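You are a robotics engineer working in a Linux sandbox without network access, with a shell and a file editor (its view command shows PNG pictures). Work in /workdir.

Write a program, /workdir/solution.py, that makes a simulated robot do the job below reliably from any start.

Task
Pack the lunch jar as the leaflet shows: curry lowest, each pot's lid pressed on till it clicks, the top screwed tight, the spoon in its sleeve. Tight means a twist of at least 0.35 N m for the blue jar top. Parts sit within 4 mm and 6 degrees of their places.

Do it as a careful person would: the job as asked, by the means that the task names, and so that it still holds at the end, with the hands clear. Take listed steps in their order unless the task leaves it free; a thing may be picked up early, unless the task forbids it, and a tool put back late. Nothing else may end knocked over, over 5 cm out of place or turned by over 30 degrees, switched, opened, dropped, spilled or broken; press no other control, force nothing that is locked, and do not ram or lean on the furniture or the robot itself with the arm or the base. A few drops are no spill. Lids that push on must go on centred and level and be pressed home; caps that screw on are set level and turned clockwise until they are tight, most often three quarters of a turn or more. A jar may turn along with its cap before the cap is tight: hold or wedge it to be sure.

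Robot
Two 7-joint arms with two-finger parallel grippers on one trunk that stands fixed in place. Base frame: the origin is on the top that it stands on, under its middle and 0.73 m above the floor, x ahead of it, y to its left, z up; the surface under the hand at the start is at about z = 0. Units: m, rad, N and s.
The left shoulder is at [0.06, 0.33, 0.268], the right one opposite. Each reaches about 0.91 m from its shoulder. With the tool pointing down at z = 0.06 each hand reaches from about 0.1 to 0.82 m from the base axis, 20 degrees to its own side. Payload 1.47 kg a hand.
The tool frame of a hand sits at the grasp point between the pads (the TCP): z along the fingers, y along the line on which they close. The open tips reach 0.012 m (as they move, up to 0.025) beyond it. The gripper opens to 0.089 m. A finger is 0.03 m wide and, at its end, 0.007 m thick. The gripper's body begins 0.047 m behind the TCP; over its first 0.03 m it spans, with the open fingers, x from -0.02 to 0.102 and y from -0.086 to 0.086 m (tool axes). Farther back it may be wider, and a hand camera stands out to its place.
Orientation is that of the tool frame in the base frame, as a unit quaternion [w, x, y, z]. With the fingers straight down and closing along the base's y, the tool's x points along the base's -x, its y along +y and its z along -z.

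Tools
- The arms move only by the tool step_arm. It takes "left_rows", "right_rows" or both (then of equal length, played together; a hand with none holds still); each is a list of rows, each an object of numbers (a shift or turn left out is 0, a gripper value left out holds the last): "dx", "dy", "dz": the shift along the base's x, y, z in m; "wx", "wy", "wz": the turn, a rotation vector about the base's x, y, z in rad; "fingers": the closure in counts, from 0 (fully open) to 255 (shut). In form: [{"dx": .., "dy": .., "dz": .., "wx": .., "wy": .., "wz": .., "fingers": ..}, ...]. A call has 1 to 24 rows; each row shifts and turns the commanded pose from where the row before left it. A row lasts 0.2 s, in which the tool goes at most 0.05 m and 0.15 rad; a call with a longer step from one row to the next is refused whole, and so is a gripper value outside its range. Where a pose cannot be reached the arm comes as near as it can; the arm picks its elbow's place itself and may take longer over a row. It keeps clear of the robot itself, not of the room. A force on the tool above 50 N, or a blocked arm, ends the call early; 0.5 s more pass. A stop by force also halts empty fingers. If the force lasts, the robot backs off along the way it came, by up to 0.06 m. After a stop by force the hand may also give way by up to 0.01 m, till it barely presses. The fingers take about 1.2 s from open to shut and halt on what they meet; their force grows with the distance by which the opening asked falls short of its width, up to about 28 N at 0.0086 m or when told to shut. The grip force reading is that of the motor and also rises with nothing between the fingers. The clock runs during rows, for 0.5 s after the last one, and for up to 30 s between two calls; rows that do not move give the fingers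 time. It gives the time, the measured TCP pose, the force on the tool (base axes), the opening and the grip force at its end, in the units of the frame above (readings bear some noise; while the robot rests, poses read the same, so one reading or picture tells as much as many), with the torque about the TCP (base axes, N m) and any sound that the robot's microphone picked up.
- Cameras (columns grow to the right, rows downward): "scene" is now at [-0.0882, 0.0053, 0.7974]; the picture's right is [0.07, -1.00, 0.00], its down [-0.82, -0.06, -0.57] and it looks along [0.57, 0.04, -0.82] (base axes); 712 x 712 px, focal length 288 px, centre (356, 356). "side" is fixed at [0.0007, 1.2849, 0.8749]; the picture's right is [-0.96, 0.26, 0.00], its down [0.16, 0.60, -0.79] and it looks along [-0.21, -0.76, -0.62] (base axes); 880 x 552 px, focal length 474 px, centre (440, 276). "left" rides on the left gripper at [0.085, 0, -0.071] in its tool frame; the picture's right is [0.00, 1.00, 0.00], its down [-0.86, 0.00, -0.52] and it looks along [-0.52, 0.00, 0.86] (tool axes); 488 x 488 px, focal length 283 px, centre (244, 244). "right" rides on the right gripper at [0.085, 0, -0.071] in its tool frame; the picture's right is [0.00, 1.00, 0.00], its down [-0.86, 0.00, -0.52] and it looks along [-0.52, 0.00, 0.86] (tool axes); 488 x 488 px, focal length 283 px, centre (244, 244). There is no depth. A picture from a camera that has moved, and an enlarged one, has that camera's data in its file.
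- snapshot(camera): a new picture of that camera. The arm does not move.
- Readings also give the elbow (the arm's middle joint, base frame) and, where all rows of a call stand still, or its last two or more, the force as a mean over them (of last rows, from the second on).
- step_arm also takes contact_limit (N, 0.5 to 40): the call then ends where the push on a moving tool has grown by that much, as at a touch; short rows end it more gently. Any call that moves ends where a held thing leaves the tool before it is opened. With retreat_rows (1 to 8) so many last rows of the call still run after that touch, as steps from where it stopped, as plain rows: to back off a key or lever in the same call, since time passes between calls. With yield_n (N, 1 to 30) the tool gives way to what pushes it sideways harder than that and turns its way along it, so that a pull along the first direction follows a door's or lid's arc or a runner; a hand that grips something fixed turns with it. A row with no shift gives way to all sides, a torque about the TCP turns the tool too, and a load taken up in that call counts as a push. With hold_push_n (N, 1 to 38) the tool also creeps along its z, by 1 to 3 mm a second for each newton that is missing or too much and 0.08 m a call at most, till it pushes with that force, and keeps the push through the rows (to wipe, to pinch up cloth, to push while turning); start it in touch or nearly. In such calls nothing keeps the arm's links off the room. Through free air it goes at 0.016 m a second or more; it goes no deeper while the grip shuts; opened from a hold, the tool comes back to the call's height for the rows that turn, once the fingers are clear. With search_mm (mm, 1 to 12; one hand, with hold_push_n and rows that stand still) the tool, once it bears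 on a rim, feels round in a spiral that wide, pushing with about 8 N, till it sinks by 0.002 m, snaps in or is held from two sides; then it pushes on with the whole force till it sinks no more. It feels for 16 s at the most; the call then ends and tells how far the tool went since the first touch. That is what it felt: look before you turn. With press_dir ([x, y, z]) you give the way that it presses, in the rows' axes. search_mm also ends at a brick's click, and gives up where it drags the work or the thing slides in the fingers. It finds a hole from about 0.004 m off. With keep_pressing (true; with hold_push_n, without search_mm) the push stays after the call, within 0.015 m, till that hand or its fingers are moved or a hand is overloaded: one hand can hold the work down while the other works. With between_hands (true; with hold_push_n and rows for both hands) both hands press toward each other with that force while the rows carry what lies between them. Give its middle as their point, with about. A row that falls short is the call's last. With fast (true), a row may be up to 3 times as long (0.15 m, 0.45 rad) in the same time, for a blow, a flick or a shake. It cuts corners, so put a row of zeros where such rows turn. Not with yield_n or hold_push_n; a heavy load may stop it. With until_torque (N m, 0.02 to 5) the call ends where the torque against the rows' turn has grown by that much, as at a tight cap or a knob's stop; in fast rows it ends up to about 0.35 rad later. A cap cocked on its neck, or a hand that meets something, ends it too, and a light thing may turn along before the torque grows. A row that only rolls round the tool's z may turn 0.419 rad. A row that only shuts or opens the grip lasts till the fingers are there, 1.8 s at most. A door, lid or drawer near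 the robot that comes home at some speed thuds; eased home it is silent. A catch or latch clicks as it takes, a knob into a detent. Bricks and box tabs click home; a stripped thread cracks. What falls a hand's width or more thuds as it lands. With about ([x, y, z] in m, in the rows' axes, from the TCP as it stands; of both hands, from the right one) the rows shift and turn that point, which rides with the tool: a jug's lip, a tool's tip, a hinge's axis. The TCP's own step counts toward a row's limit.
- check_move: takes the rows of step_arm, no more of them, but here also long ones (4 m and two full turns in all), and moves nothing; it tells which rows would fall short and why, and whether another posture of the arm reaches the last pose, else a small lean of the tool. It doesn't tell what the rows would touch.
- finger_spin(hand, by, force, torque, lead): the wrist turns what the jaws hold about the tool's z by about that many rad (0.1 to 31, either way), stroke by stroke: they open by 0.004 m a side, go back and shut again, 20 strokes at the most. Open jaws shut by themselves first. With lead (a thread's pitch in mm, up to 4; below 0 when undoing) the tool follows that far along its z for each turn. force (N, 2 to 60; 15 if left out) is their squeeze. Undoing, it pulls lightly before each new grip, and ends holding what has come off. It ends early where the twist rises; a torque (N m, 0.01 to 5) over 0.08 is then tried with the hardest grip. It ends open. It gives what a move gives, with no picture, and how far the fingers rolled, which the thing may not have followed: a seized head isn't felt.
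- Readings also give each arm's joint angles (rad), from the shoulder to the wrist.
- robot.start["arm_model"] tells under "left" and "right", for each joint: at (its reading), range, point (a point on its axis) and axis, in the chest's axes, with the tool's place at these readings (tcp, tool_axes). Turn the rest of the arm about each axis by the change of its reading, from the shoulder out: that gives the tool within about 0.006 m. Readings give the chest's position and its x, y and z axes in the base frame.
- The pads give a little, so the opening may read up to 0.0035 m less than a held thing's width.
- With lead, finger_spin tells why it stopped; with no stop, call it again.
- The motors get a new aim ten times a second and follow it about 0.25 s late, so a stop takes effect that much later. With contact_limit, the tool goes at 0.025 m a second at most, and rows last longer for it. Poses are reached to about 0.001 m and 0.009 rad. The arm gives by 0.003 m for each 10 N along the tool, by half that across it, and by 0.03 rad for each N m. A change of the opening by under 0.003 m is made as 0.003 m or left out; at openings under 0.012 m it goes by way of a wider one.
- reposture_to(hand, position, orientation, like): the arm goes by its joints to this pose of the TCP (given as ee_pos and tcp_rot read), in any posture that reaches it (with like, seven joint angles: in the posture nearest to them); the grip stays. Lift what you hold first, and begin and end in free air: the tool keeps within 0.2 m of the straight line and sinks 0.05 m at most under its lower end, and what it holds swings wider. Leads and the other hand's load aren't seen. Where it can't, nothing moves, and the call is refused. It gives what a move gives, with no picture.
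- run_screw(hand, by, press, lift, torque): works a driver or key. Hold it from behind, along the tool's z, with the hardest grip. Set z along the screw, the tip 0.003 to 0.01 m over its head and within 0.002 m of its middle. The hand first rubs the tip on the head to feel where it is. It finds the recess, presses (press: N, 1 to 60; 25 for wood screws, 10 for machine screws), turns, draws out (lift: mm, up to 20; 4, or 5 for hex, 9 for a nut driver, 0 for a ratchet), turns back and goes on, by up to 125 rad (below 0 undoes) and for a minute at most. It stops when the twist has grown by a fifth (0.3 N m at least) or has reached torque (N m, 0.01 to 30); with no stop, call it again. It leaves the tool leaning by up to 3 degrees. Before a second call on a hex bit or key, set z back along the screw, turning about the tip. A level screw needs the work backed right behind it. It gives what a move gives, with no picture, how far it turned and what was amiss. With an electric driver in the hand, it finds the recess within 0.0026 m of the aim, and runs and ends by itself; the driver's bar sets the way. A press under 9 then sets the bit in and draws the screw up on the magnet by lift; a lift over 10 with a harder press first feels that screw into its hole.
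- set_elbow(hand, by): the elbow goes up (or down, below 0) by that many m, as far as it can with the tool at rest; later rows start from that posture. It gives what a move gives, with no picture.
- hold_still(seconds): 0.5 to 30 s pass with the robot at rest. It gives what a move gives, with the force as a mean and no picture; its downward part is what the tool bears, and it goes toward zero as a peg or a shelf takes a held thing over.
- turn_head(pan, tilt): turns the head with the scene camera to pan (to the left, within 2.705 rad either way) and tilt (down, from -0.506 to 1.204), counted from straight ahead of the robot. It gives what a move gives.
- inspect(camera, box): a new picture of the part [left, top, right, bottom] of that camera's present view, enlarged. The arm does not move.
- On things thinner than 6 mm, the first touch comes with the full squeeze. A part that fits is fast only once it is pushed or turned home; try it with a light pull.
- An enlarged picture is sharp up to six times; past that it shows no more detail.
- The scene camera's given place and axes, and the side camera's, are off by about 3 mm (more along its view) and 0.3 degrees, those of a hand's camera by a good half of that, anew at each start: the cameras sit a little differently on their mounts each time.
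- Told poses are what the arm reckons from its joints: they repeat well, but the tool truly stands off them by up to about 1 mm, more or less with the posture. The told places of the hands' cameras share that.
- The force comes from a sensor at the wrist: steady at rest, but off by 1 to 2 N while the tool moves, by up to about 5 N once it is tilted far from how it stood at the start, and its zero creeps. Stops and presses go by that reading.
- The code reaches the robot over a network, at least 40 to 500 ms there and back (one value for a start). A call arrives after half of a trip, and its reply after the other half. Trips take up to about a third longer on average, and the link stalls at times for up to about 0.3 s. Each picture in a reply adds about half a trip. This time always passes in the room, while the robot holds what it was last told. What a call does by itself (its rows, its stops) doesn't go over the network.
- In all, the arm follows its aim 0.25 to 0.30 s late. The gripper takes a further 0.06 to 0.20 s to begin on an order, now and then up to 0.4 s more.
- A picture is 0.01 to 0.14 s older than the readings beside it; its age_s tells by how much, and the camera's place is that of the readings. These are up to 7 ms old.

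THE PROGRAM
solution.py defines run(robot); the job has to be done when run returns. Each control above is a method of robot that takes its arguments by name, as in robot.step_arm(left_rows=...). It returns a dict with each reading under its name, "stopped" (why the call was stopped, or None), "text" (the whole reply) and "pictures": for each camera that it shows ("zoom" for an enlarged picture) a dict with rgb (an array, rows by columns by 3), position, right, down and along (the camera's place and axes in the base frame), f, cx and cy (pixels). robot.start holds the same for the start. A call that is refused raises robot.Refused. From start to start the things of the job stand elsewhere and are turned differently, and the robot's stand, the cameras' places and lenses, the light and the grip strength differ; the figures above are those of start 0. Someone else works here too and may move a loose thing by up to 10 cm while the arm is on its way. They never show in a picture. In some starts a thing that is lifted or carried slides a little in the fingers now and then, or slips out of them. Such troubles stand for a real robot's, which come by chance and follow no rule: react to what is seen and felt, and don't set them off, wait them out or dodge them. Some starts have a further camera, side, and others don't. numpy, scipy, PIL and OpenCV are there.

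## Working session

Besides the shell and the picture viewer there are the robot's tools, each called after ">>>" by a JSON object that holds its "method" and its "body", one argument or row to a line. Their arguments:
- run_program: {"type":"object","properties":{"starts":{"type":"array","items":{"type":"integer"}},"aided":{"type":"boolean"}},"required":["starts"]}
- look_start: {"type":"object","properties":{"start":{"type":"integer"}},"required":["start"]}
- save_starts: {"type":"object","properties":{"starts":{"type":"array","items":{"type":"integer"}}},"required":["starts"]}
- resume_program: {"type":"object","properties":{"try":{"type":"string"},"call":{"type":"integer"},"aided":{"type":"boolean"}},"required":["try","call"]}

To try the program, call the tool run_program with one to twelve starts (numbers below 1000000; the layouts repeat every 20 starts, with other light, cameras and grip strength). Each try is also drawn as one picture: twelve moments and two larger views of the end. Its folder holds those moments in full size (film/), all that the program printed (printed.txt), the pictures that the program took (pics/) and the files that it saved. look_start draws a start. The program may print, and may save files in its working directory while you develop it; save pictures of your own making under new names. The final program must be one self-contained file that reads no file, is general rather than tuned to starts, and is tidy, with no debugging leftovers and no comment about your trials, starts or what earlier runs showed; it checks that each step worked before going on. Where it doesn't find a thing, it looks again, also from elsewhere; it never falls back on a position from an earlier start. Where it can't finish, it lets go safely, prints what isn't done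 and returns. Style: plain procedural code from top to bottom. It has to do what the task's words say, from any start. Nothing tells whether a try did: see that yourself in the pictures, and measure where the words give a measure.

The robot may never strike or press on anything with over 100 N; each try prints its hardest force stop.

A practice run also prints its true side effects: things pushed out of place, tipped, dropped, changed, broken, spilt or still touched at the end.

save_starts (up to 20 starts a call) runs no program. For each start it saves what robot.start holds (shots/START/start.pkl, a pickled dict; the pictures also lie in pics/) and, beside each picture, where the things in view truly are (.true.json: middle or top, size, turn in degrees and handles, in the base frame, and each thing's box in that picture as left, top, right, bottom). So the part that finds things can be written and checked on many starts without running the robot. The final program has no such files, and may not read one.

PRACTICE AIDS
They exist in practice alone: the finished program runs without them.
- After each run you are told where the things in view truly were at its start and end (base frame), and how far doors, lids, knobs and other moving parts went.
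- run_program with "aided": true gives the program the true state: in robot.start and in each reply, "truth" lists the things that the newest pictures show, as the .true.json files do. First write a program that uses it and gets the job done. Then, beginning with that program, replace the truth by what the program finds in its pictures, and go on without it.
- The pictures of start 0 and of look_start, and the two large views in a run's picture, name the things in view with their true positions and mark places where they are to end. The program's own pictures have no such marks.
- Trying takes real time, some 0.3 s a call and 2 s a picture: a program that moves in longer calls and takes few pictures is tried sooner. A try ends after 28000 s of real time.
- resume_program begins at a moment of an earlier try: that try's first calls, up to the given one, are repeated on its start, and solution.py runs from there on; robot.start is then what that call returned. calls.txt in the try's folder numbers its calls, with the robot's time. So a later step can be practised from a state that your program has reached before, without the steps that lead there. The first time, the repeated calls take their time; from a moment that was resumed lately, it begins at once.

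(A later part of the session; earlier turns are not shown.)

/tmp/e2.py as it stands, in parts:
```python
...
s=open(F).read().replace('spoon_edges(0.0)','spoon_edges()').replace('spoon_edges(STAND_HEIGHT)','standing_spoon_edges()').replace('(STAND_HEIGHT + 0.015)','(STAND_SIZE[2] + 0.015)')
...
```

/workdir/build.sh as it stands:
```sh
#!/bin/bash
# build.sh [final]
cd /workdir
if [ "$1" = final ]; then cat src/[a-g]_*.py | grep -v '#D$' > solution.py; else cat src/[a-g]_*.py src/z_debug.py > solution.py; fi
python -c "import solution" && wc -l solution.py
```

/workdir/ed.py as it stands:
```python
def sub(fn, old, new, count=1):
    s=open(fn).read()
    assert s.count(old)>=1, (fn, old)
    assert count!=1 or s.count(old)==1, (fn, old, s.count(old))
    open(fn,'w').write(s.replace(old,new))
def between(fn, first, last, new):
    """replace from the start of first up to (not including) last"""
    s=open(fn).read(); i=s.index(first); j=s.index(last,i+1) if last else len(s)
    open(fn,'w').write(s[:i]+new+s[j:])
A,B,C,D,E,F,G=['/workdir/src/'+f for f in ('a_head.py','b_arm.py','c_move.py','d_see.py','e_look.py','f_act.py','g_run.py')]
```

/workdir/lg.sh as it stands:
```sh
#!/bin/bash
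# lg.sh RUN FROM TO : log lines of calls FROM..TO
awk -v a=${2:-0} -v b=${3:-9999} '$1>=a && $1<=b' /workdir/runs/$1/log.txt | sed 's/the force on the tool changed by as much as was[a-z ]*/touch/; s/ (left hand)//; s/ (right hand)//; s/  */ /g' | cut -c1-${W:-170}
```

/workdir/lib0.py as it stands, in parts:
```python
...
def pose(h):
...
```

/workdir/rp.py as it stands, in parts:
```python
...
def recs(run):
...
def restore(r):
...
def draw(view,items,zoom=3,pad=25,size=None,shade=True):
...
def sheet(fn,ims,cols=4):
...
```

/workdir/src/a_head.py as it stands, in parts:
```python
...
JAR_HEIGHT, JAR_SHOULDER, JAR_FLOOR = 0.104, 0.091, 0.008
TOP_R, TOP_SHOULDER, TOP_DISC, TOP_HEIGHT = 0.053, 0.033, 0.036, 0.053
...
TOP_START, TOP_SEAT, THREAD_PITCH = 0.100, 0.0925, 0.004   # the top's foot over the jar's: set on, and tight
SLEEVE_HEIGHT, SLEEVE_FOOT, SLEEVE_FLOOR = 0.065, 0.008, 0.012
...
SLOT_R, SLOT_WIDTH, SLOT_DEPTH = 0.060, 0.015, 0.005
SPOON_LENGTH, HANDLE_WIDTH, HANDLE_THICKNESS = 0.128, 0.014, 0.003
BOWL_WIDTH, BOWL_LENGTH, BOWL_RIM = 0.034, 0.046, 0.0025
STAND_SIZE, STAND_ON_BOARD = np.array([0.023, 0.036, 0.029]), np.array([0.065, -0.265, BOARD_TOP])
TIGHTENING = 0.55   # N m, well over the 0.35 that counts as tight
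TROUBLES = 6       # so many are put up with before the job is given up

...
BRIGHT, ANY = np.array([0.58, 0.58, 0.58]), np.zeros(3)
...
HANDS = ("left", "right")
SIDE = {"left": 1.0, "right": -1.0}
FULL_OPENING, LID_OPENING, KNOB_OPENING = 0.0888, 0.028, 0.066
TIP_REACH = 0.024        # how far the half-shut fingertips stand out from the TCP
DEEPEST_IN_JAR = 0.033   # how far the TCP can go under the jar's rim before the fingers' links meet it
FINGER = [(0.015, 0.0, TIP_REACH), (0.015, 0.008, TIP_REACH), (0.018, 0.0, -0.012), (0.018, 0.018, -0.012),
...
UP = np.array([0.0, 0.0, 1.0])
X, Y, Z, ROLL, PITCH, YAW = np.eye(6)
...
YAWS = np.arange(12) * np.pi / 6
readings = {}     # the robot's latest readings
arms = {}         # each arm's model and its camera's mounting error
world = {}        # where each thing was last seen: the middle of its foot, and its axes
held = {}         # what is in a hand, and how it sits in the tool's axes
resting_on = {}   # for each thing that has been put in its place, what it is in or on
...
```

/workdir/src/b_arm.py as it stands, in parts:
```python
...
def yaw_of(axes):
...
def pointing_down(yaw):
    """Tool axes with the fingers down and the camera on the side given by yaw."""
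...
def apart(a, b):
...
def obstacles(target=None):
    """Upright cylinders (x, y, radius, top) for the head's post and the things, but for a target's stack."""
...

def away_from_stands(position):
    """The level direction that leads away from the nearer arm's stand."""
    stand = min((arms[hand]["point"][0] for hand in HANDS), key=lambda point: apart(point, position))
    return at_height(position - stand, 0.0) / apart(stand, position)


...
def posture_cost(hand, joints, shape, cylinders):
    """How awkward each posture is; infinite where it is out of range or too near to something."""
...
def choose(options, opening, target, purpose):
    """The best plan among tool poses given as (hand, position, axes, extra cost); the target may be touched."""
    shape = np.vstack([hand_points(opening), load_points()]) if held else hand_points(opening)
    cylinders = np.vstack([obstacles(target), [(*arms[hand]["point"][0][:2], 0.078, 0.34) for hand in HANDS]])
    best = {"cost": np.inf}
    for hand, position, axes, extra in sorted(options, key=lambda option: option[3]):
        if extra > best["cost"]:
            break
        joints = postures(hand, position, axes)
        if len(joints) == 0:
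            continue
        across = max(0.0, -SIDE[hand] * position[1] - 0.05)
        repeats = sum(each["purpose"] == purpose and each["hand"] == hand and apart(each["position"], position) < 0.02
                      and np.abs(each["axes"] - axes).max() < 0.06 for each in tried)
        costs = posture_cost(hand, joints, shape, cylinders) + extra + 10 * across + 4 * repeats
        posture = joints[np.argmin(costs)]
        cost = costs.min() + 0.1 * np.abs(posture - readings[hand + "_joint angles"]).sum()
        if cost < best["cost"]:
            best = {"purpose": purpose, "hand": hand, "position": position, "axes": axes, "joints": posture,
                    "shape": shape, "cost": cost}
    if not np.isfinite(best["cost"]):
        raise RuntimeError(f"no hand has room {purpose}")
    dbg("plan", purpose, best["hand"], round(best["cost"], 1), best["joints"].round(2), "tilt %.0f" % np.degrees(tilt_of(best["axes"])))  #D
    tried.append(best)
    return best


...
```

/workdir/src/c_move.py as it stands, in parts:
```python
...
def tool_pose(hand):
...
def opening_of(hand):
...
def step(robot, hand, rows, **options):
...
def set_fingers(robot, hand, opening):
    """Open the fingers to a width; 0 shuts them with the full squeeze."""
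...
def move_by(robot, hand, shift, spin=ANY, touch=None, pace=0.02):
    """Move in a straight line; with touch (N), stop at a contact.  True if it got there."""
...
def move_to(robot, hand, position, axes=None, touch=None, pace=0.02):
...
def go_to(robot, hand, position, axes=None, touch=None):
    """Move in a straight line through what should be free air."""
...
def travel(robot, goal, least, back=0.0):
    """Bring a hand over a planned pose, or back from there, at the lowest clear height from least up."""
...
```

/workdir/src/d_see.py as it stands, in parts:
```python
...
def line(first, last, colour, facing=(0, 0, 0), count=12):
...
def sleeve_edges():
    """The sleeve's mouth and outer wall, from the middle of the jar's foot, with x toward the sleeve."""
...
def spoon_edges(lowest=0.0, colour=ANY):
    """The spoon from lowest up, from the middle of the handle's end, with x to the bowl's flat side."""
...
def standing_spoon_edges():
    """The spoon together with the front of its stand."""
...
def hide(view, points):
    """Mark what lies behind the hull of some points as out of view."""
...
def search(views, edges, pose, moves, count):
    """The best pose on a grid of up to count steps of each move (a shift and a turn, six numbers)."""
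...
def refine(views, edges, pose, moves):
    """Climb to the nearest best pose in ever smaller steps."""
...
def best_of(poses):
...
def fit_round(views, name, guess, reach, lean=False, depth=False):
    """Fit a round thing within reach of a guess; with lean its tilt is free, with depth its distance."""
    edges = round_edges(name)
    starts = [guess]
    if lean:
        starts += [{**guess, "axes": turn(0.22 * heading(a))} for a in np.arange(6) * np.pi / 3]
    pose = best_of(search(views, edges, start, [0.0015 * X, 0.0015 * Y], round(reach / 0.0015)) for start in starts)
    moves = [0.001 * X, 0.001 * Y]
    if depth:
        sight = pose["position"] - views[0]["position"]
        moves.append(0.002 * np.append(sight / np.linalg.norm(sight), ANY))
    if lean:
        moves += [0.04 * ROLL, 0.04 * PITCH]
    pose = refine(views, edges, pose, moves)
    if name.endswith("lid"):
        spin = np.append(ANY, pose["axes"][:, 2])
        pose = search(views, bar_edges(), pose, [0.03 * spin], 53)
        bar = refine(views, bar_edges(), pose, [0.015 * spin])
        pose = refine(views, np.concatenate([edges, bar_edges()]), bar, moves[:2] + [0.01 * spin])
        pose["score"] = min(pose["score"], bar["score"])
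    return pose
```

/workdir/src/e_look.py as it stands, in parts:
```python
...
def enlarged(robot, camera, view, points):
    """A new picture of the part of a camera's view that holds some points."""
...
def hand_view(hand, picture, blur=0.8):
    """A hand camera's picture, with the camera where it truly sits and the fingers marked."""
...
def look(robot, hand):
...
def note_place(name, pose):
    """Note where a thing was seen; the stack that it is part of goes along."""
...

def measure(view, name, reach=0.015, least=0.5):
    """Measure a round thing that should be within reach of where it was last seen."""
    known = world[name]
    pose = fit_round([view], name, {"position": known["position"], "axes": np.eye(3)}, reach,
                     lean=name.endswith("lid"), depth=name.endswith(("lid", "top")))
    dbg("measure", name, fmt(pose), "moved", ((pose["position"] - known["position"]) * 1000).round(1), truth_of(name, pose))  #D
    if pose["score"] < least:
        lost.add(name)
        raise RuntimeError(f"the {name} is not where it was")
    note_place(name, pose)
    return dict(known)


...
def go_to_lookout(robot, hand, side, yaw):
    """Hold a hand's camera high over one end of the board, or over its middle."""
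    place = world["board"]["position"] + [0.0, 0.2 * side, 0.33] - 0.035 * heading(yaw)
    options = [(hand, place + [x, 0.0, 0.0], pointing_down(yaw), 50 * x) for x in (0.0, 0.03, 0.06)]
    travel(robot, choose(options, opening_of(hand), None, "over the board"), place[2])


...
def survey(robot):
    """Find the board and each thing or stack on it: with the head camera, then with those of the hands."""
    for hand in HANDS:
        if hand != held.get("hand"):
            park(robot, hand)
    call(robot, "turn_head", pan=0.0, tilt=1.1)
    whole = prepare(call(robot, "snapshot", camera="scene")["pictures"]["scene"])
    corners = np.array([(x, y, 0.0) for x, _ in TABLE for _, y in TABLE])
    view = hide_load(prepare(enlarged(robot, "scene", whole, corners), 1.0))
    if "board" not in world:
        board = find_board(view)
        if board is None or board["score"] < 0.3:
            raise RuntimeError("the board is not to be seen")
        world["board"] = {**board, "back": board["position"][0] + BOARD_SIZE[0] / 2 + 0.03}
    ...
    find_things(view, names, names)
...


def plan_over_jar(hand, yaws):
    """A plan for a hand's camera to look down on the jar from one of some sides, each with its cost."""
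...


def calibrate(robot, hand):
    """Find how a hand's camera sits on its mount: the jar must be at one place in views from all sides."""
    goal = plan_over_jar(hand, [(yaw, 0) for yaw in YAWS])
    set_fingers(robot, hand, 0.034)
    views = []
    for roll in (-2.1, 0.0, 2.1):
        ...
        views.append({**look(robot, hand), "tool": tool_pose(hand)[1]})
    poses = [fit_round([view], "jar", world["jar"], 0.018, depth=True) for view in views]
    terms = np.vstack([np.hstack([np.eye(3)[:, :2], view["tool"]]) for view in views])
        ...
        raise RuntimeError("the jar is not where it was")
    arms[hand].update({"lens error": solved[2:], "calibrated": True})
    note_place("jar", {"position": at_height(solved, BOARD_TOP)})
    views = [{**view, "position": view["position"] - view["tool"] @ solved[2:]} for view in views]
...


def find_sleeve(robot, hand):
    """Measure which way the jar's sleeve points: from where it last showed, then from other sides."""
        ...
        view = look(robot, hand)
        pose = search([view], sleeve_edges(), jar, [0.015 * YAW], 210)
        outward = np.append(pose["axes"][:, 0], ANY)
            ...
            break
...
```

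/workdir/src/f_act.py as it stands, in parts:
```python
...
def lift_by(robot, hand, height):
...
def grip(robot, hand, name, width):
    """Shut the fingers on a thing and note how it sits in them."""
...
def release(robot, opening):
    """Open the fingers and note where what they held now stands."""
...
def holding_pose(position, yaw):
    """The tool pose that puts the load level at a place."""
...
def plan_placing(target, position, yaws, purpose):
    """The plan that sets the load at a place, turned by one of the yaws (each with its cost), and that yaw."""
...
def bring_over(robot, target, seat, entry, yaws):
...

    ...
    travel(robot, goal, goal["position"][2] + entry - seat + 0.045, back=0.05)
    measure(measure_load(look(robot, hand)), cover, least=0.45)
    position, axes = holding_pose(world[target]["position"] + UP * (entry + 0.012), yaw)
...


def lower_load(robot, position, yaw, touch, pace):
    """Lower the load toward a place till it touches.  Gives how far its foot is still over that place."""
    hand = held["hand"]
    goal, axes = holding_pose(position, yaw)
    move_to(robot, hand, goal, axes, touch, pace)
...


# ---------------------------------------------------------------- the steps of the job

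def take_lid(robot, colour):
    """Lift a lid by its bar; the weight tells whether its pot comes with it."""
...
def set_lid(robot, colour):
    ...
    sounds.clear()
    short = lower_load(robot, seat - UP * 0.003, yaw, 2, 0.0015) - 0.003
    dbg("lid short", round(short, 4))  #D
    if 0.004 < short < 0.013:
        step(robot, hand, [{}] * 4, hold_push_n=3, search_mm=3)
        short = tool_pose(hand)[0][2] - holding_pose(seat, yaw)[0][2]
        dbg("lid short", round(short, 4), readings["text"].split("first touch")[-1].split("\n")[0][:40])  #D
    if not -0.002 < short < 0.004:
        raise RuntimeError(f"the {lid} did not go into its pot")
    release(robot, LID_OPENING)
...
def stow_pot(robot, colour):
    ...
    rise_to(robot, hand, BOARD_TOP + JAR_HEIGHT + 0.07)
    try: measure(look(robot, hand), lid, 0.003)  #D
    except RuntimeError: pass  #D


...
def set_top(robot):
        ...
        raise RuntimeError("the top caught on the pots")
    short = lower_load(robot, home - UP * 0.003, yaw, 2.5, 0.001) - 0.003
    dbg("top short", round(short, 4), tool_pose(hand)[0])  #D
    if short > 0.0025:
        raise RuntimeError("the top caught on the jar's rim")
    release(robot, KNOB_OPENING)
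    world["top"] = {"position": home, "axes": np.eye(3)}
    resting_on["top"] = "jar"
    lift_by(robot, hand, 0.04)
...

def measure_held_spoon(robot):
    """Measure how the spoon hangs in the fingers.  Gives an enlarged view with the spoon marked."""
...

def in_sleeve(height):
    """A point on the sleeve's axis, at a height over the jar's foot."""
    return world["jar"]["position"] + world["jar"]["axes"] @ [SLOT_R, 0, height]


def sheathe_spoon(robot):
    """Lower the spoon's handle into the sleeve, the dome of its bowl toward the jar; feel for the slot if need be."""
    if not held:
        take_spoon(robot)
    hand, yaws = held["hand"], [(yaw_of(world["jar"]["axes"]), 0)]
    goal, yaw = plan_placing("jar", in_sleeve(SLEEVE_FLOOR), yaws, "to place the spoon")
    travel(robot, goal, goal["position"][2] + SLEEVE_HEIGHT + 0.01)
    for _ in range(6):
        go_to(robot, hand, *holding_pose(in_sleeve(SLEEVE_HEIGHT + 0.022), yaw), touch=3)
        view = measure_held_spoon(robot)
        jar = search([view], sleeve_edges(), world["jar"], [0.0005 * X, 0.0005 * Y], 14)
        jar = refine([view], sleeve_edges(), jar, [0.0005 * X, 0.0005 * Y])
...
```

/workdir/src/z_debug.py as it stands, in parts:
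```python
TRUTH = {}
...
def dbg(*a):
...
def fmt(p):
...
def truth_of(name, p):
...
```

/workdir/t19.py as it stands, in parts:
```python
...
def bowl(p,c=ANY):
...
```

```bash
cd /workdir && cat > slides.py <<'EOF'
import re,sys,glob,numpy as np
tot=0
for pat in sys.argv[1:]:
  for f in sorted(glob.glob('runs/%s*/log.txt'%pat)):
    prev=None; out=[]; T=0
    for l in open(f):
        w=l.split()
        if len(w)<3: continue
        if w[2]=='weight' or 'to lift' in l: prev=None
        if 'slipped' in l: out.append('SLIP %s@%s(%s)'%(' '.join(w[4:6]),w[0],w[1]))
        if 'not where' in l: out.append('moved? %s@%s'%(' '.join(w[4:6]),w[0]))
        m=re.search(r'load (\D+)([\d.]+) \[([^\]]*)\] tilt \[([^\]]*)\] w ([\d.]+)',l)
        if not m: continue
        cur=(m.group(1),np.array(m.group(3).split(),float),np.array(m.group(4).split(),float),float(m.group(5)),int(w[1][:-1]))
        if prev and prev[0]==cur[0]:
            T+=cur[4]-prev[4]; d=cur[1]-prev[1]; a=cur[2]-prev[2]
            if np.abs(d).max()>2.2 or np.abs(a).max()>2.5 or abs(cur[3]-prev[3])>.0009: out.append('%s@%s(%s) d%s a%s w%.1f'%(cur[0],w[0],w[1],d.round(0),a.round(0),1e3*(cur[3]-prev[3])))
        prev=cur
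    print(f.split('/')[1],T,'; '.join(out))
EOF
python slides.py 021 024 026 029
```

```text
021_start0 30 
021_start102 0 
021_start112 50 red lid @144(264s) d[-1. -0.  6.] a[7. 1.] w0.0
021_start114 13 
024_start0 70 moved? top is@336
024_start112 76 SLIP green lid@84(155s); moved? jar is@210; moved? jar is@215; top @220(396s) d[ 0. -0.  1.] a[-3. -1.] w-0.3; moved? jar is@220
024_start114 66 SLIP green lid@117(190s); moved? top is@344
026_start0 39 moved? red lid@135
026_start102 85 yellow lid @43(77s) d[-0.  0.  4.] a[0. 0.] w0.0; spoon @267(445s) d[-2.  0. -0.] a[2. 0.] w0.0
026_start112 108 green lid @123(235s) d[-2. -0. -0.] a[6. 1.] w0.0; green lid @133(247s) d[ 1. -0.  1.] a[-4.  0.] w0.0; red lid @157(289s) d[-1. -1.  5.] a[1. 0.] w0.0; SLIP top slipped@205(380s); spoon @292(556s) d[-3.  0.  2.] a[2. 0.] w0.0
026_start114 66 SLIP top slipped@195(303s)
029_start101 103 spoon @270(497s) d[-3.  0.  3.] a[1. 0.] w0.0
029_start103 79 
029_start104 85 
029_start109 82 SLIP red lid@145(236s); red lid @165(265s) d[0. 0. 4.] a[-0. -0.] w0.0; moved? top is@209
029_start110 147 SLIP top slipped@192(422s); SLIP top slipped@209(454s); spoon @288(621s) d[-3. -0. -2.] a[2. 0.] w0.0; spoon @298(650s) d[ 3.  0. -4.] a[-0. -0.] w-1.7; spoon @301(653s) d[-1.  0.  3.] a[ 1. -0.] w0.0; spoon @308(679s) d[ 3.  0. -1.] a[-1. -0.] w-1.3; SLIP spoon slipped@311(695s)
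029_start111 74 moved? green lid@102; moved? green lid@111; moved? green lid@132
029_start113 84 SLIP green lid@91(159s); moved? red lid@155
029_start115 132 green lid @115(234s) d[ 0. -0.  3.] a[1. 0.] w0.0; red lid @176(348s) d[0. 0. 3.] a[1. 1.] w0.0
```

```bash
cd /workdir && cat > /tmp/e4.py <<'EOF'
from ed import *
sub(B,'''def away_from_stands''','''def stands_near(hand):
    """Upright cylinders for both arms' stands and for the inner side of the other arm's shoulder."""
    x, y, _ = arms[hand]["point"][0]
    return [(x, each, 0.078, 0.34) for each in (y, -y, SIDE[hand] * 0.028 - y)]


def away_from_stands''')
sub(B,'''    cylinders = np.vstack([obstacles(target), [(*arms[hand]["point"][0][:2], 0.078, 0.34) for hand in HANDS]])
''','''    cylinders = {hand: np.vstack([obstacles(target), stands_near(hand)]) for hand in HANDS}
''')
between(B,'        repeats = sum(','        posture = joints[','''        repeats = sum(1.5 + 3 * (np.abs(each["axes"] - axes).max() < 0.06) for each in tried
                      if (each["purpose"], each["hand"]) == (purpose, hand) and apart(each["position"], position) < 0.02)
        costs = posture_cost(hand, joints, shape, cylinders[hand]) + extra + 10 * across + repeats
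''')
sub(D,'min(pose["score"], bar["score"])','min(pose["score"], 1.35 * bar["score"])')
sub(E,'def measure(view, name, reach=0.015, least=0.5)','def measure(view, name, reach=0.018, least=0.4)')
sub(F,'cover, least=0.45)','cover)')
sub(F,'''    try: measure(look(robot, hand), lid, 0.003)  #D
    except RuntimeError: pass  #D
''','')
EOF
python /tmp/e4.py; cat > /tmp/p.py <<'EOF'
def tip(hand):
    p, a = tool_pose(hand)
    return ((p + a @ held["position"] - in_sleeve(SLEEVE_HEIGHT)) @ world["jar"]["axes"] * 1000).round(1)
def state(robot, hand, tag):
    position, axes = tool_pose(hand)
    around = np.array([(x, y, z) for x in (-0.04, 0.02) for y in (-0.025, 0.025) for z in (-0.005, 0.18)])
    enlarged(robot, hand, look(robot, hand), position + around @ axes.T); t = TRUTH["lunch spoon"]
    dbg(tag, tip(hand), "w", opening_of(hand), t["yaw"], t["tilt"], t["centre"], readings[hand + "_wrist_force"])
def probe(robot):
    grasp = np.array([-0.001, 0.0, SPOON_LENGTH - 0.010]); spoon = world["spoon"]
    def options(turns): return [(hand, spoon["position"] + spoon["axes"] @ grasp, spoon["axes"] @ pointing_down(t), 0) for hand in HANDS for t in turns]
    goal = choose(options((0,)), 0.026, "spoon", "to see the spoon"); hand = goal["hand"]
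    travel(robot, goal, goal["position"][2] + 0.05); set_fingers(robot, hand, 0.05)
    view = look(robot, hand)
    spoon = search([view], standing_spoon_edges(), spoon, [0.001 * X, 0.001 * Y], 15)
    spoon = refine([view], standing_spoon_edges(), spoon, [0.001 * X, 0.001 * Y])
    dbg("spoon", fmt(spoon), truth_of("spoon", spoon))
    world["spoon"] = spoon
    goal = choose([o for o in options((np.pi/2, -np.pi/2)) if o[0] == hand], 0.026, "spoon", "to lift the spoon")
    travel(robot, goal, goal["position"][2] + 0.05); set_fingers(robot, hand, 0.026)
    look(robot, hand)
    go_to(robot, hand, goal["position"], goal["axes"], touch=3)
    grip(robot, hand, "spoon", 0.007); dbg("w", opening_of(hand), readings[hand + "_wrist_force"])
    go_to(robot, hand, tool_pose(hand)[0] + UP * 0.045, touch=8)
    state(robot, hand, "lifted")
    goal, yaw = plan_placing("jar", in_sleeve(SLEEVE_FLOOR + 0.027), [(yaw_of(world["jar"]["axes"]), 0)], "to place the spoon")
    travel(robot, goal, goal["position"][2] + 0.05)
    for off in ((0,0),(.002,.001),(-.0015,-.003)):
        go_to(robot, hand, *holding_pose(in_sleeve(SLEEVE_HEIGHT + 0.022), yaw), touch=3)
        state(robot, hand, "hover")
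        lower_load(robot, in_sleeve(SLEEVE_HEIGHT + 0.004) + world["jar"]["axes"] @ [*off, 0], yaw, 2, 0.003)
        ok = move_by(robot, hand, -UP * 0.012, touch=1.5, pace=0.001)
        state(robot, hand, "touch")
        if not ok:
            r = step(robot, hand, [{}] * 4, hold_push_n=2, search_mm=4)
            dbg([l for l in r["text"].split("\n") if "touch" in l or "search" in l])
            state(robot, hand, "search")
        if off[1] > -.002: lift_by(robot, hand, 0.018 - tip(hand)[2] / 1000)
    lift_by(robot, hand, .004)
    release(robot, 0.014); lift_by(robot, hand, .04); look(robot, hand)
EOF
python probe.py 026_start102 252 /tmp/p.py
```

```text
state from picture 252
```

>>> {"method": "resume_program", "body": {
  "try": "026_start102",
  "call": 252,
  "aided": true
}}

```text
start 102: the program ran to its end; ended at 506 s after 49 calls; force stops 0; side effects: none; picture: runs/033_start102/film.png
truly, at the start (base frame, m): lunch jar middle [0.315, 0.043, 0.064], turned -90.0 degrees; yellow curry pot middle [0.285, 0.175, 0.032], turned -90.0 degrees; green rice pot middle [0.442, 0.078, 0.03], turned -24.0 degrees; red relish pot middle [0.285, -0.095, 0.025], turned -90.0 degrees; lunch spoon middle [0.415, -0.214, 0.076], turned -90.0 degrees; yellow pot lid middle [0.23, 0.286, 0.019], turned -170.0 degrees; green pot lid middle [0.457, 0.282, 0.019], turned 90.0 degrees; red pot lid middle [0.207, -0.223, 0.016], turned -79.0 degrees; blue jar top middle [0.439, -0.121, 0.039], turned -171.0 degrees; lunch jar leaflet middle [0.629, 0.314, 0.133], turned -90.0 degrees; beech board middle [0.35, 0.05, 0.021], turned -90.0 degrees; hand mill leaflet middle [0.627, -0.17, 0.133], turned -90.0 degrees
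truly, at the end (base frame, m): lunch jar middle [0.314, 0.045, 0.064], turned -92.0 degrees; yellow curry pot middle [0.315, 0.052, 0.04], turned -92.0 degrees; green rice pot middle [0.314, 0.051, 0.082], turned -146.0 degrees; red relish pot middle [0.315, 0.051, 0.117], turned -92.0 degrees; lunch spoon middle [0.313, -0.009, 0.088], turned -92.0 degrees; yellow pot lid middle [0.315, 0.052, 0.057], turned -92.0 degrees; green pot lid middle [0.314, 0.051, 0.097], turned -92.0 degrees; red pot lid middle [0.315, 0.051, 0.127], turned -93.0 degrees; blue jar top middle [0.314, 0.052, 0.131], turned -137.0 degrees; beech board middle [0.35, 0.05, 0.021], turned -90.0 degrees; hand mill leaflet middle [0.627, -0.17, 0.133], turned -90.0 degrees
```

```bash
cd /workdir && R=$(ls runs | tail -1); W=200 ./lg.sh $R | grep -v step_arm; python - <<EOF
from rp import *
R=recs('$R'); ims=[]
for r in R:
    a=r['pic']['rgb'][...,:3].astype('u1')
    if r['pic']['f']>330 or r in (R[0],R[1],R[-1]) if False else (r['pic']['f']>330 or r['n'] in (R[0]['n'],R[1]['n'],R[-1]['n'])):
        s=400/max(a.shape[:2]); b=np.zeros((400,400,3),'u1'); c=cv2.resize(a,None,fx=s,fy=s,interpolation=cv2.INTER_AREA); b[:c.shape[0],:c.shape[1]]=c; ims.append(b)
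sheet('/tmp/a.png',ims[:12],4)
EOF
```

```text
252 425s plan to see the spoon right 0.2 [ 0.32 -0.2 0. 2.56 0. 0.78 1.89] tilt 0
255 428s spoon [ 0.415 -0.2149 0.012 ] yaw -89.9 tilt 0.0 score 0.61 | err [-0. 0.1 0. ] true yaw -90 tilt 0
255 428s plan to lift the spoon right 0.2 [ 0.32 -0.17 0. 2.53 0. 0.78 0.32] tilt 0
260 438s w 0.0066 [0.8, 0.0, 0.5]
263 440s lifted [206. 102.2 -19.4] w 0.0066 -90.0 0 [0.415, -0.214, 0.121] [0.7, 0.3, 0.0]
263 440s plan to place the spoon right 0.2 [ 0.91 -0.12 0. 2.35 0. 0.91 0.91] tilt 0
268 449s hover [-0.4 -1.2 22.2] w 0.0066 -90.0 0 [0.313, -0.007, 0.163] [1.0, 0.2, 0.2]
272 454s touch [-0.1 0.1 -0. ] w 0.0066 -90.0 1 [0.314, -0.007, 0.141] [0.5, 0.4, 0.5]
273 463s ['the right tool went since the first touch: [-0.0012, -0.0008, -0.031]']
275 463s search [ 2.2 -1.5 -30.6] w 0.0066 -90.0 0 [0.312, -0.009, 0.11] [1.1, 0.2, 0.3]
279 466s hover [-0.9 -0.6 21.5] w 0.0066 -90.0 1 [0.313, -0.006, 0.163] [1.0, 0.3, 0.2]
283 470s touch [1.8 0.9 0.2] w 0.0066 -90.0 1 [0.315, -0.009, 0.142] [0.7, 0.2, 0.2]
284 480s ['the right tool went since the first touch: [-0.0027, -0.0007, -0.0321]']
286 480s search [ 1.5 -1.9 -31.7] w 0.0066 -90.0 1 [0.312, -0.009, 0.11] [1.1, 1.2, 1.1]
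290 483s hover [-0.9 -0.1 22.2] w 0.0066 -90.0 0 [0.314, -0.006, 0.164] [0.9, 0.6, 0.3]
294 488s touch [-1.2 -2.8 0.1] w 0.0066 -90.0 1 [0.311, -0.006, 0.142] [1.2, 0.4, 1.0]
295 502s ['the right tool went since the first touch: [0.0005, -0.0039, -0.0324]']
297 502s search [ 1.4 -2.2 -32.3] w 0.0066 -91.0 1 [0.312, -0.009, 0.11] [0.9, 0.3, 0.2]
```

View /tmp/a.png

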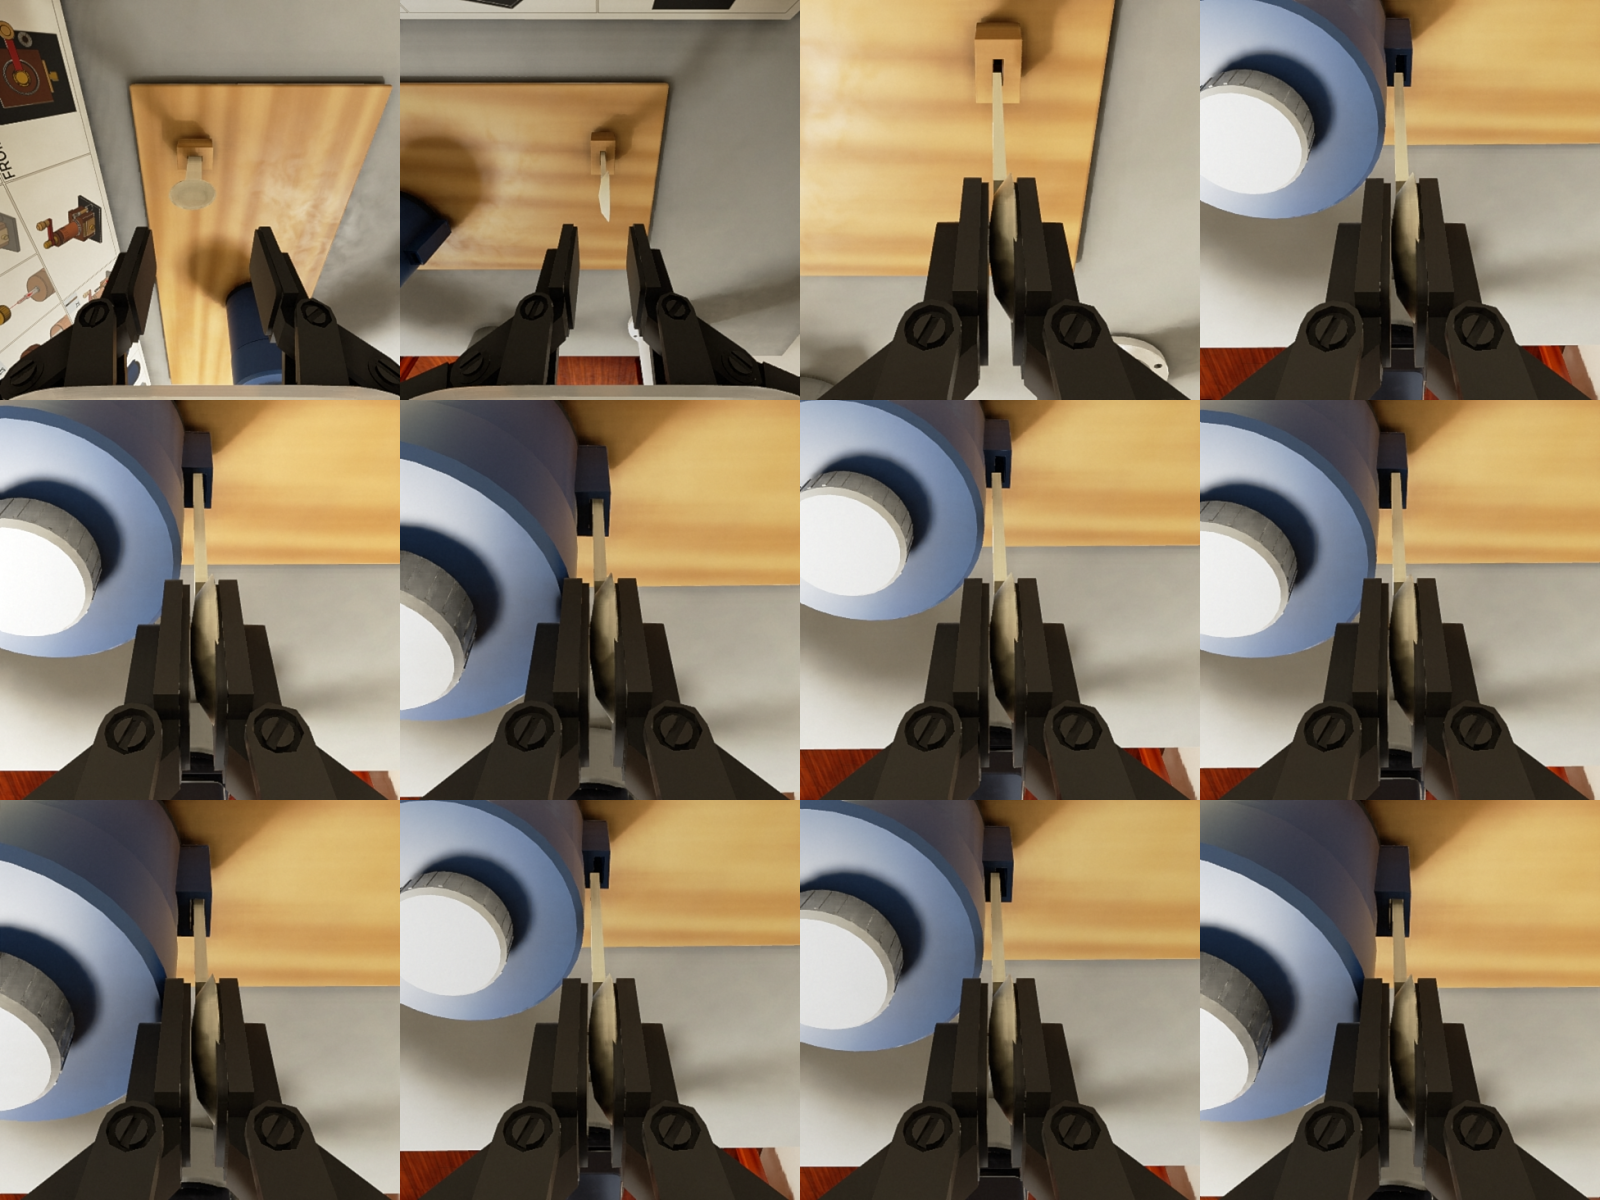

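```bash
cd /workdir && cat > t26.py <<'EOF'
import rp
from rp import *
rp.dbg=lambda *a:None
ims=[]
def handle_edges(side):
    x,y=HANDLE_THICKNESS/2,side*HANDLE_WIDTH/2
    c=[(x,y,.07),(x,y,0),(-x,y,0),(-x,y,.07)][::int(side)]
    return np.concatenate([line(c[k],c[k+1],BRIGHT,count=12) for k in range(3)])
for r in recs('033_start102'):
    if r['pic']['f']<330 or r['n'] not in (263,268,272,279,283,290,294): continue
    view=restore(r); position,axes=tool_pose('right')
    pose = {"position": position + axes @ held["position"], "axes": axes @ held["axes"]}
    side=np.sign(pose['axes'][:,1]@axes[:,0])
    swings = [np.append(np.cross(axis, pose["position"] - position), axis) for axis in axes.T[:2]]
    out=[]
    for sg in (1,-1):
        e=handle_edges(side).copy(); e[:,3]*=sg
        p=search([view],e,pose,[.004*swings[0],.004*swings[1]],25); p=refine([view],e,p,[.003*swings[0],.003*swings[1],.0003*np.append(axes[:,1],ANY)])
        out.append(p)
    p=best_of(out)
    hide(view,p['position']+spoon_edges()[:,0]@p['axes'].T)
    jar = search([view], sleeve_edges(), world["jar"], [0.0005 * X, 0.0005 * Y], 14)
    jar = refine([view], sleeve_edges(), jar, [0.0005 * X, 0.0005 * Y])
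    m=jar['position']+jar['axes']@[SLOT_R,0,SLEEVE_HEIGHT]
    print(r['n'],['%.2f'%o['score'] for o in out],'dtip',((p['position']-pose['position'])@jar['axes']*1e3).round(1),'jar %.2f'%jar['score'],((jar['position']-world['jar']['position'])@jar['axes']*1e3).round(1),'tip-slot',((p['position']-m)@jar['axes']*1e3).round(1))
    if r['n']>263: ims.append(draw(view,[(e[10:26],p),(sleeve_edges(),jar)],size=400,shade=False))
sheet('/tmp/a.png',ims,3)
EOF
python t26.py
```

```text
263 ['0.81', '0.63'] dtip [-0.5 -0.6 -0. ] jar 0.00 [0. 0. 0.] tip-slot [205.5 101.7 -19.4]
268 ['0.66', '0.66'] dtip [-0.2 -0.9 -0. ] jar 0.51 [ 0.3 -2.5  0. ] tip-slot [-0.8  0.4 22.2]
272 ['0.68', '0.86'] dtip [-5.6  1.7  0. ] jar 0.31 [0.1 1.2 0. ] tip-slot [-5.8  0.6  0. ]
279 ['0.70', '0.54'] dtip [-0.6 -0.7 -0. ] jar 0.48 [ 0.  -2.2  0. ] tip-slot [-1.4  0.9 21.5]
283 ['0.74', '0.68'] dtip [-0.8 -1.  -0. ] jar 0.41 [-5.  -4.8  0. ] tip-slot [6.  4.8 0.2]
290 ['0.67', '0.56'] dtip [-1.  -0.9 -0. ] jar 0.48 [-0.1 -1.8  0. ] tip-slot [-1.8  0.8 22.2]
294 ['0.65', '0.70'] dtip [-5.5  5.   0. ] jar 0.44 [ 0.2 -2.2  0. ] tip-slot [-6.9  4.4  0.1]
```

View /tmp/a.png

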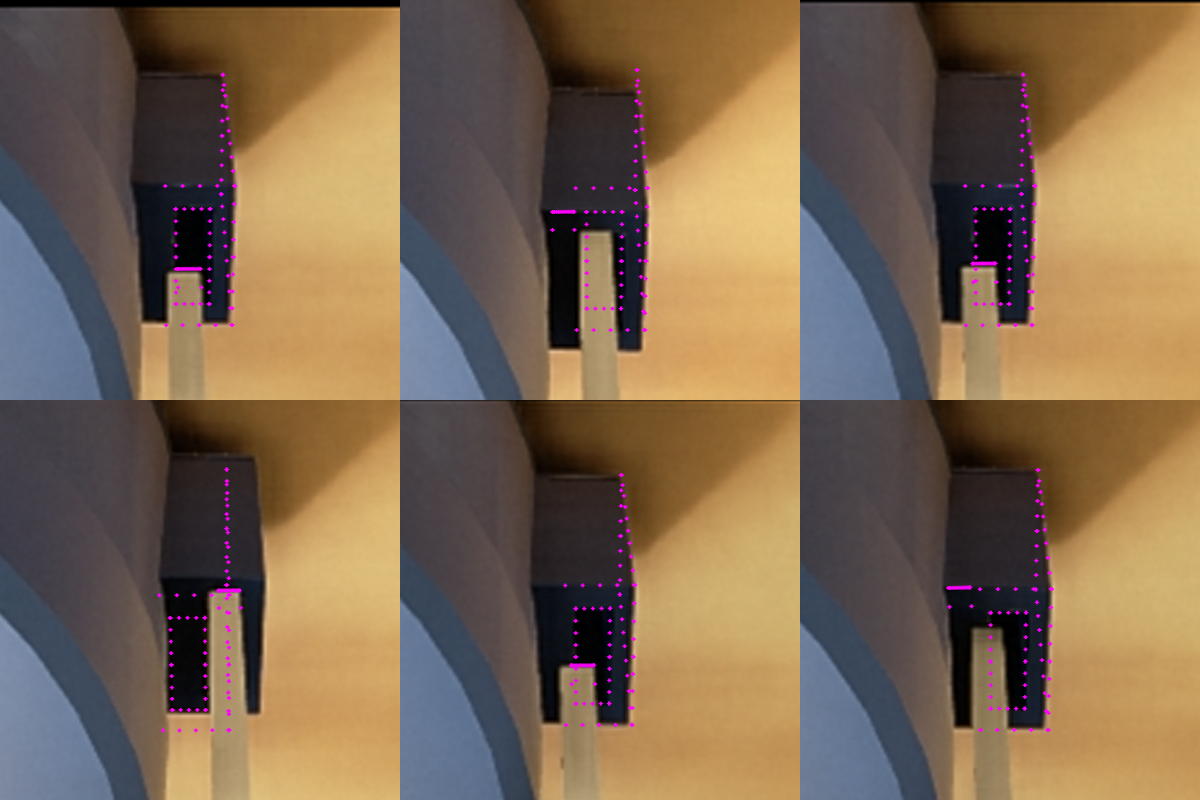

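```bash
cd /workdir && cat > /tmp/e5.py <<'EOF'
from ed import *
sub(A,'BOWL_WIDTH, BOWL_LENGTH, BOWL_RIM = 0.034, 0.046, 0.0025','BOWL_WIDTH, BOWL_LENGTH, BOWL_DEPTH, BOWL_RIM = 0.034, 0.046, 0.007, 0.0025')
sub(A,'FULL_OPENING, LID_OPENING, KNOB_OPENING = 0.0888, 0.028, 0.066','FULL_OPENING, LID_OPENING, KNOB_OPENING, VIEW_OPENING = 0.0888, 0.028, 0.066, 0.05')
sub(A,'''world = {} ''','''head_error = np.zeros(3)   # how far off the head camera sees things
world = {} ''')
sub(E,'''    if "board" not in world:
        board''','''    view["position"] = view["position"] - head_error
    if "board" not in world:
        board''')
between(E,'def plan_over_jar','def calibrate','''def plan_over_jar(hands, yaws):
    """A plan for a hand's camera to look down on the jar from one of some sides, each with its cost."""
    over = world["jar"]["position"] + UP * (JAR_HEIGHT + 0.1)
    options = [(hand, over, pointing_down(yaw), cost) for hand in hands for yaw, cost in yaws]
    return choose(options, VIEW_OPENING, None, None)


def look_at_jar(robot, yaw):
    """A view of the jar from above, from about the side given by yaw."""
    goal = plan_over_jar(HANDS, [(yaw + off, 10 * abs(off)) for off in (0.0, -0.3, 0.3)])
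    travel(robot, goal, goal["position"][2])
    set_fingers(robot, goal["hand"], VIEW_OPENING)
    return look(robot, goal["hand"])


''')
sub(E,'''plan_over_jar(hand, [(yaw, 0) for yaw in YAWS])
    set_fingers(robot, hand, 0.034)''','''plan_over_jar([hand], [(yaw, 0) for yaw in YAWS])
    set_fingers(robot, hand, VIEW_OPENING)''')
sub(E,'''"jar", world["jar"], 0.018, depth''','''"jar", world["jar"], 0.024, depth''')
sub(E,'''    arms[hand].update({"lens error": solved[2:], "calibrated": True})
''','''    if not any(arm["calibrated"] for arm in arms.values()):
        head_error[:2] = world["jar"]["position"][:2] - solved[:2]
        for thing in world.values():
            thing["position"] = thing["position"] - head_error
    arms[hand].update({"lens error": solved[2:], "calibrated": True})
''')
sub(E,'''"""Find how a hand's camera sits on its mount: the jar must be at one place in views from all sides."""''','''"""Find how a hand's camera sits on its mount: the jar must be at one place in views from all sides.

    That place also tells how far off the head camera saw everything.
    """''')
between(E,'def find_sleeve','''        pose = search([view], sleeve_edges(), jar''','''def find_sleeve(robot):
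    """Measure which way the jar's sleeve points: from where it last showed, then from other sides."""
    jar, fits = world["jar"], []
    for turned in (0.0, 1.05, -1.05, 2.1, -2.1, 3.15):
        view = look_at_jar(robot, yaw_of(jar["axes"]) + turned)
''')
open(E,'a').write('''

def in_sleeve(height):
    """A point on the sleeve's axis, at a height over the jar's foot."""
    return world["jar"]["position"] + world["jar"]["axes"] @ [SLOT_R, 0, height]


def spoon_is_sheathed(robot):
    view = look_at_jar(robot, yaw_of(world["jar"]["axes"]))
    edges = spoon_edges(SLEEVE_HEIGHT - SLEEVE_FLOOR, BRIGHT)
    pose = {"position": in_sleeve(SLEEVE_FLOOR), "axes": world["jar"]["axes"]}
    pose = search([view], edges, pose, [0.001 * X, 0.001 * Y], 6)
    pose = refine([view], edges, pose, [0.001 * X, 0.001 * Y, 0.01 * ROLL, 0.01 * PITCH])
    dbg("sheathed", fmt(pose), truth_of("spoon", pose))  #D
    return pose["score"] > 0.4
''')
sub(B,'''if (each["purpose"], each["hand"]) == (purpose, hand) and apart''','''if purpose and (each["purpose"], each["hand"]) == (purpose, hand)
                      and apart''')
sub(B,'''raise RuntimeError(f"no hand has room {purpose}")''','''raise RuntimeError(f"no hand has room {purpose or 'to look'}")''')
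sub(E,'None, "over the board")','None, None)')

sub(F,'''def lower_load(robot, position, yaw, touch, pace):''','''def over_seat(position, yaw):
    """How far the load's foot is over a place."""
    return tool_pose(held["hand"])[0][2] - holding_pose(position, yaw)[0][2]


def feel_way_in(robot, push, spiral):
    """Feel round on a rim with the load till it sinks in."""
    step(robot, held["hand"], [{}] * 4, hold_push_n=push, search_mm=spiral)
    dbg("felt", readings["text"].split("first touch")[-1].split("\\n")[0][:40])  #D


def lower_load(robot, position, yaw, touch, pace):''')
between(F,'''    hand = held["hand"]
    goal, axes = holding_pose(position, yaw)''','''

# ---------------------------------------------------------------- the steps''','''    move_to(robot, held["hand"], *holding_pose(position, yaw), touch, pace)
    return over_seat(position, yaw)
''')
between(F,'''    short = lower_load(robot, seat - UP * 0.003''','''        raise RuntimeError(f"the {lid} did not go into''','''    lower_load(robot, seat - UP * 0.003, yaw, 2, 0.0015)
    dbg("lid short", round(over_seat(seat, yaw), 4))  #D
    if 0.004 < over_seat(seat, yaw) < 0.013:
        feel_way_in(robot, 3, 3)
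    if not -0.002 < over_seat(seat, yaw) < 0.004:
''')
between(F,'''    short = lower_load(robot, home - UP * 0.003, yaw, 2.5''','''        raise RuntimeError("the top caught on the jar''','''    lower_load(robot, home - UP * 0.003, yaw, 2.5, 0.001)
    dbg("top short", round(over_seat(home, yaw), 4), tool_pose(hand)[0])  #D
    if over_seat(home, yaw) > 0.0028:
        feel_way_in(robot, 3, 3)
        dbg("top short", round(over_seat(home, yaw), 4), tool_pose(hand)[0])  #D
    if over_seat(home, yaw) > 0.0028:
''')
between(F,'def measure_held_spoon',None,'''def hover_over_spoon(robot, hands, turns, purpose):
    """Hold open fingers over the upright spoon's bowl, the camera turned from its flat side by one of some angles."""
    spoon = world["spoon"]
    grasp = spoon["position"] + spoon["axes"] @ SPOON_GRIP
    options = [(hand, grasp, spoon["axes"] @ pointing_down(turned), 0) for hand in hands for turned in turns]
    goal = choose(options, LID_OPENING, "spoon", purpose)
    travel(robot, goal, grasp[2] + 0.05)
    return goal


def take_spoon(robot):
    """Draw the spoon from its stand by the faces of its bowl."""
    hand = hover_over_spoon(robot, HANDS, (0.0, -0.3, 0.3), "to see the spoon")["hand"]
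    set_fingers(robot, hand, VIEW_OPENING)
    view = look(robot, hand)
    spoon = search([view], standing_spoon_edges(), world["spoon"], [0.001 * X, 0.001 * Y], 15)
    spoon = refine([view], standing_spoon_edges(), spoon, [0.001 * X, 0.001 * Y])
    dbg("spoon", fmt(spoon), truth_of("spoon", spoon))  #D
    if spoon["score"] < 0.3:
        raise RuntimeError("the spoon is not in its stand")
    world["spoon"] = spoon
    set_fingers(robot, hand, LID_OPENING)
    goal = hover_over_spoon(robot, [hand], (np.pi / 2, -np.pi / 2), "to lift the spoon")
    go_to(robot, hand, goal["position"], goal["axes"], touch=3)
    grip(robot, hand, "spoon", BOWL_DEPTH)
    held["axes"] = np.round(held["axes"])
    held["position"][1] = -(held["axes"] @ SPOON_GRIP)[1]
    go_to(robot, hand, tool_pose(hand)[0] + UP * (STAND_SIZE[2] + 0.01), touch=8)


def hold_over_sleeve(robot, yaw):
    """Hang the spoon's tip over the sleeve and measure the sleeve's mouth."""
    hand = held["hand"]
    go_to(robot, hand, *holding_pose(in_sleeve(SLEEVE_HEIGHT + 0.024), yaw), touch=3)
    around = world["jar"]["position"] + sleeve_edges()[:, 0] @ world["jar"]["axes"].T
    view = hand_view(hand, enlarged(robot, hand, look(robot, hand), np.vstack([around + 0.02, around - 0.02])), 1.0)
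    position, axes = tool_pose(hand)
    hide(view, position + (held["position"] + spoon_edges()[:, 0] @ held["axes"].T) @ axes.T)
    jar = search([view], sleeve_edges(), world["jar"], [0.0005 * X, 0.0005 * Y], 10)
    jar = refine([view], sleeve_edges(), jar, [0.0005 * X, 0.0005 * Y])
    dbg("mouth", fmt(jar), ((jar["position"] - world["jar"]["position"]) @ jar["axes"] * 1000).round(1), truth_of("jar", jar))  #D
    if jar["score"] > 0.35:
        note_place("jar", jar)


def sheathe_spoon(robot):
    """Lower the spoon's handle into the sleeve, the dome of its bowl toward the jar; feel for the slot if need be."""
    if not held:
        find_sleeve(robot)
        take_spoon(robot)
    hand, yaws = held["hand"], [(yaw_of(world["jar"]["axes"]), 0)]
    lowest = TOP_SEAT + TOP_DISC + 0.004 + TIP_REACH - SPOON_GRIP[2]   # the fingertips stay over the top
    goal, yaw = plan_placing("jar", in_sleeve(lowest), yaws, "to place the spoon")
    travel(robot, goal, goal["position"][2] + SLEEVE_HEIGHT - lowest + 0.035)
    measure(look(robot, hand), "top")
    for aside in (0.0, 0.0, 0.006, -0.006):
        hold_over_sleeve(robot, yaw)
        aim = in_sleeve(SLEEVE_HEIGHT + 0.02) + world["jar"]["axes"][:, 1] * aside
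        go_to(robot, hand, *holding_pose(aim, yaw), touch=3)
        if move_by(robot, hand, -UP * 0.028, touch=1.5, pace=0.0012):
            break
        touched = over_seat(aim, yaw)
        dbg("touched", round(touched + 0.02, 4))  #D
        feel_way_in(robot, 2, 4)
        if over_seat(aim, yaw) < touched - 0.005:
            break
        lift_by(robot, hand, 0.012)
    else:
        raise RuntimeError("the spoon does not go into the sleeve")
    move_by(robot, hand, -UP * over_seat(in_sleeve(lowest), yaw), touch=3, pace=0.003)
    release(robot, 0.015)
    lift_by(robot, hand, 0.04)
    if not spoon_is_sheathed(robot):
        raise RuntimeError("the spoon is not in its sleeve")
    resting_on["spoon"] = "jar"
''')
sub(A,'''DEEPEST_IN_JAR =''','''SPOON_GRIP = np.array([BOWL_RIM - BOWL_DEPTH / 2, 0.0, SPOON_LENGTH - 0.01])   # the TCP on the spoon's bowl
DEEPEST_IN_JAR =''')
sub(A,'TROUBLES = 6  ','TROUBLES = 8  ')
EOF
python /tmp/e5.py; ./build.sh
```

```text
1357 solution.py
```

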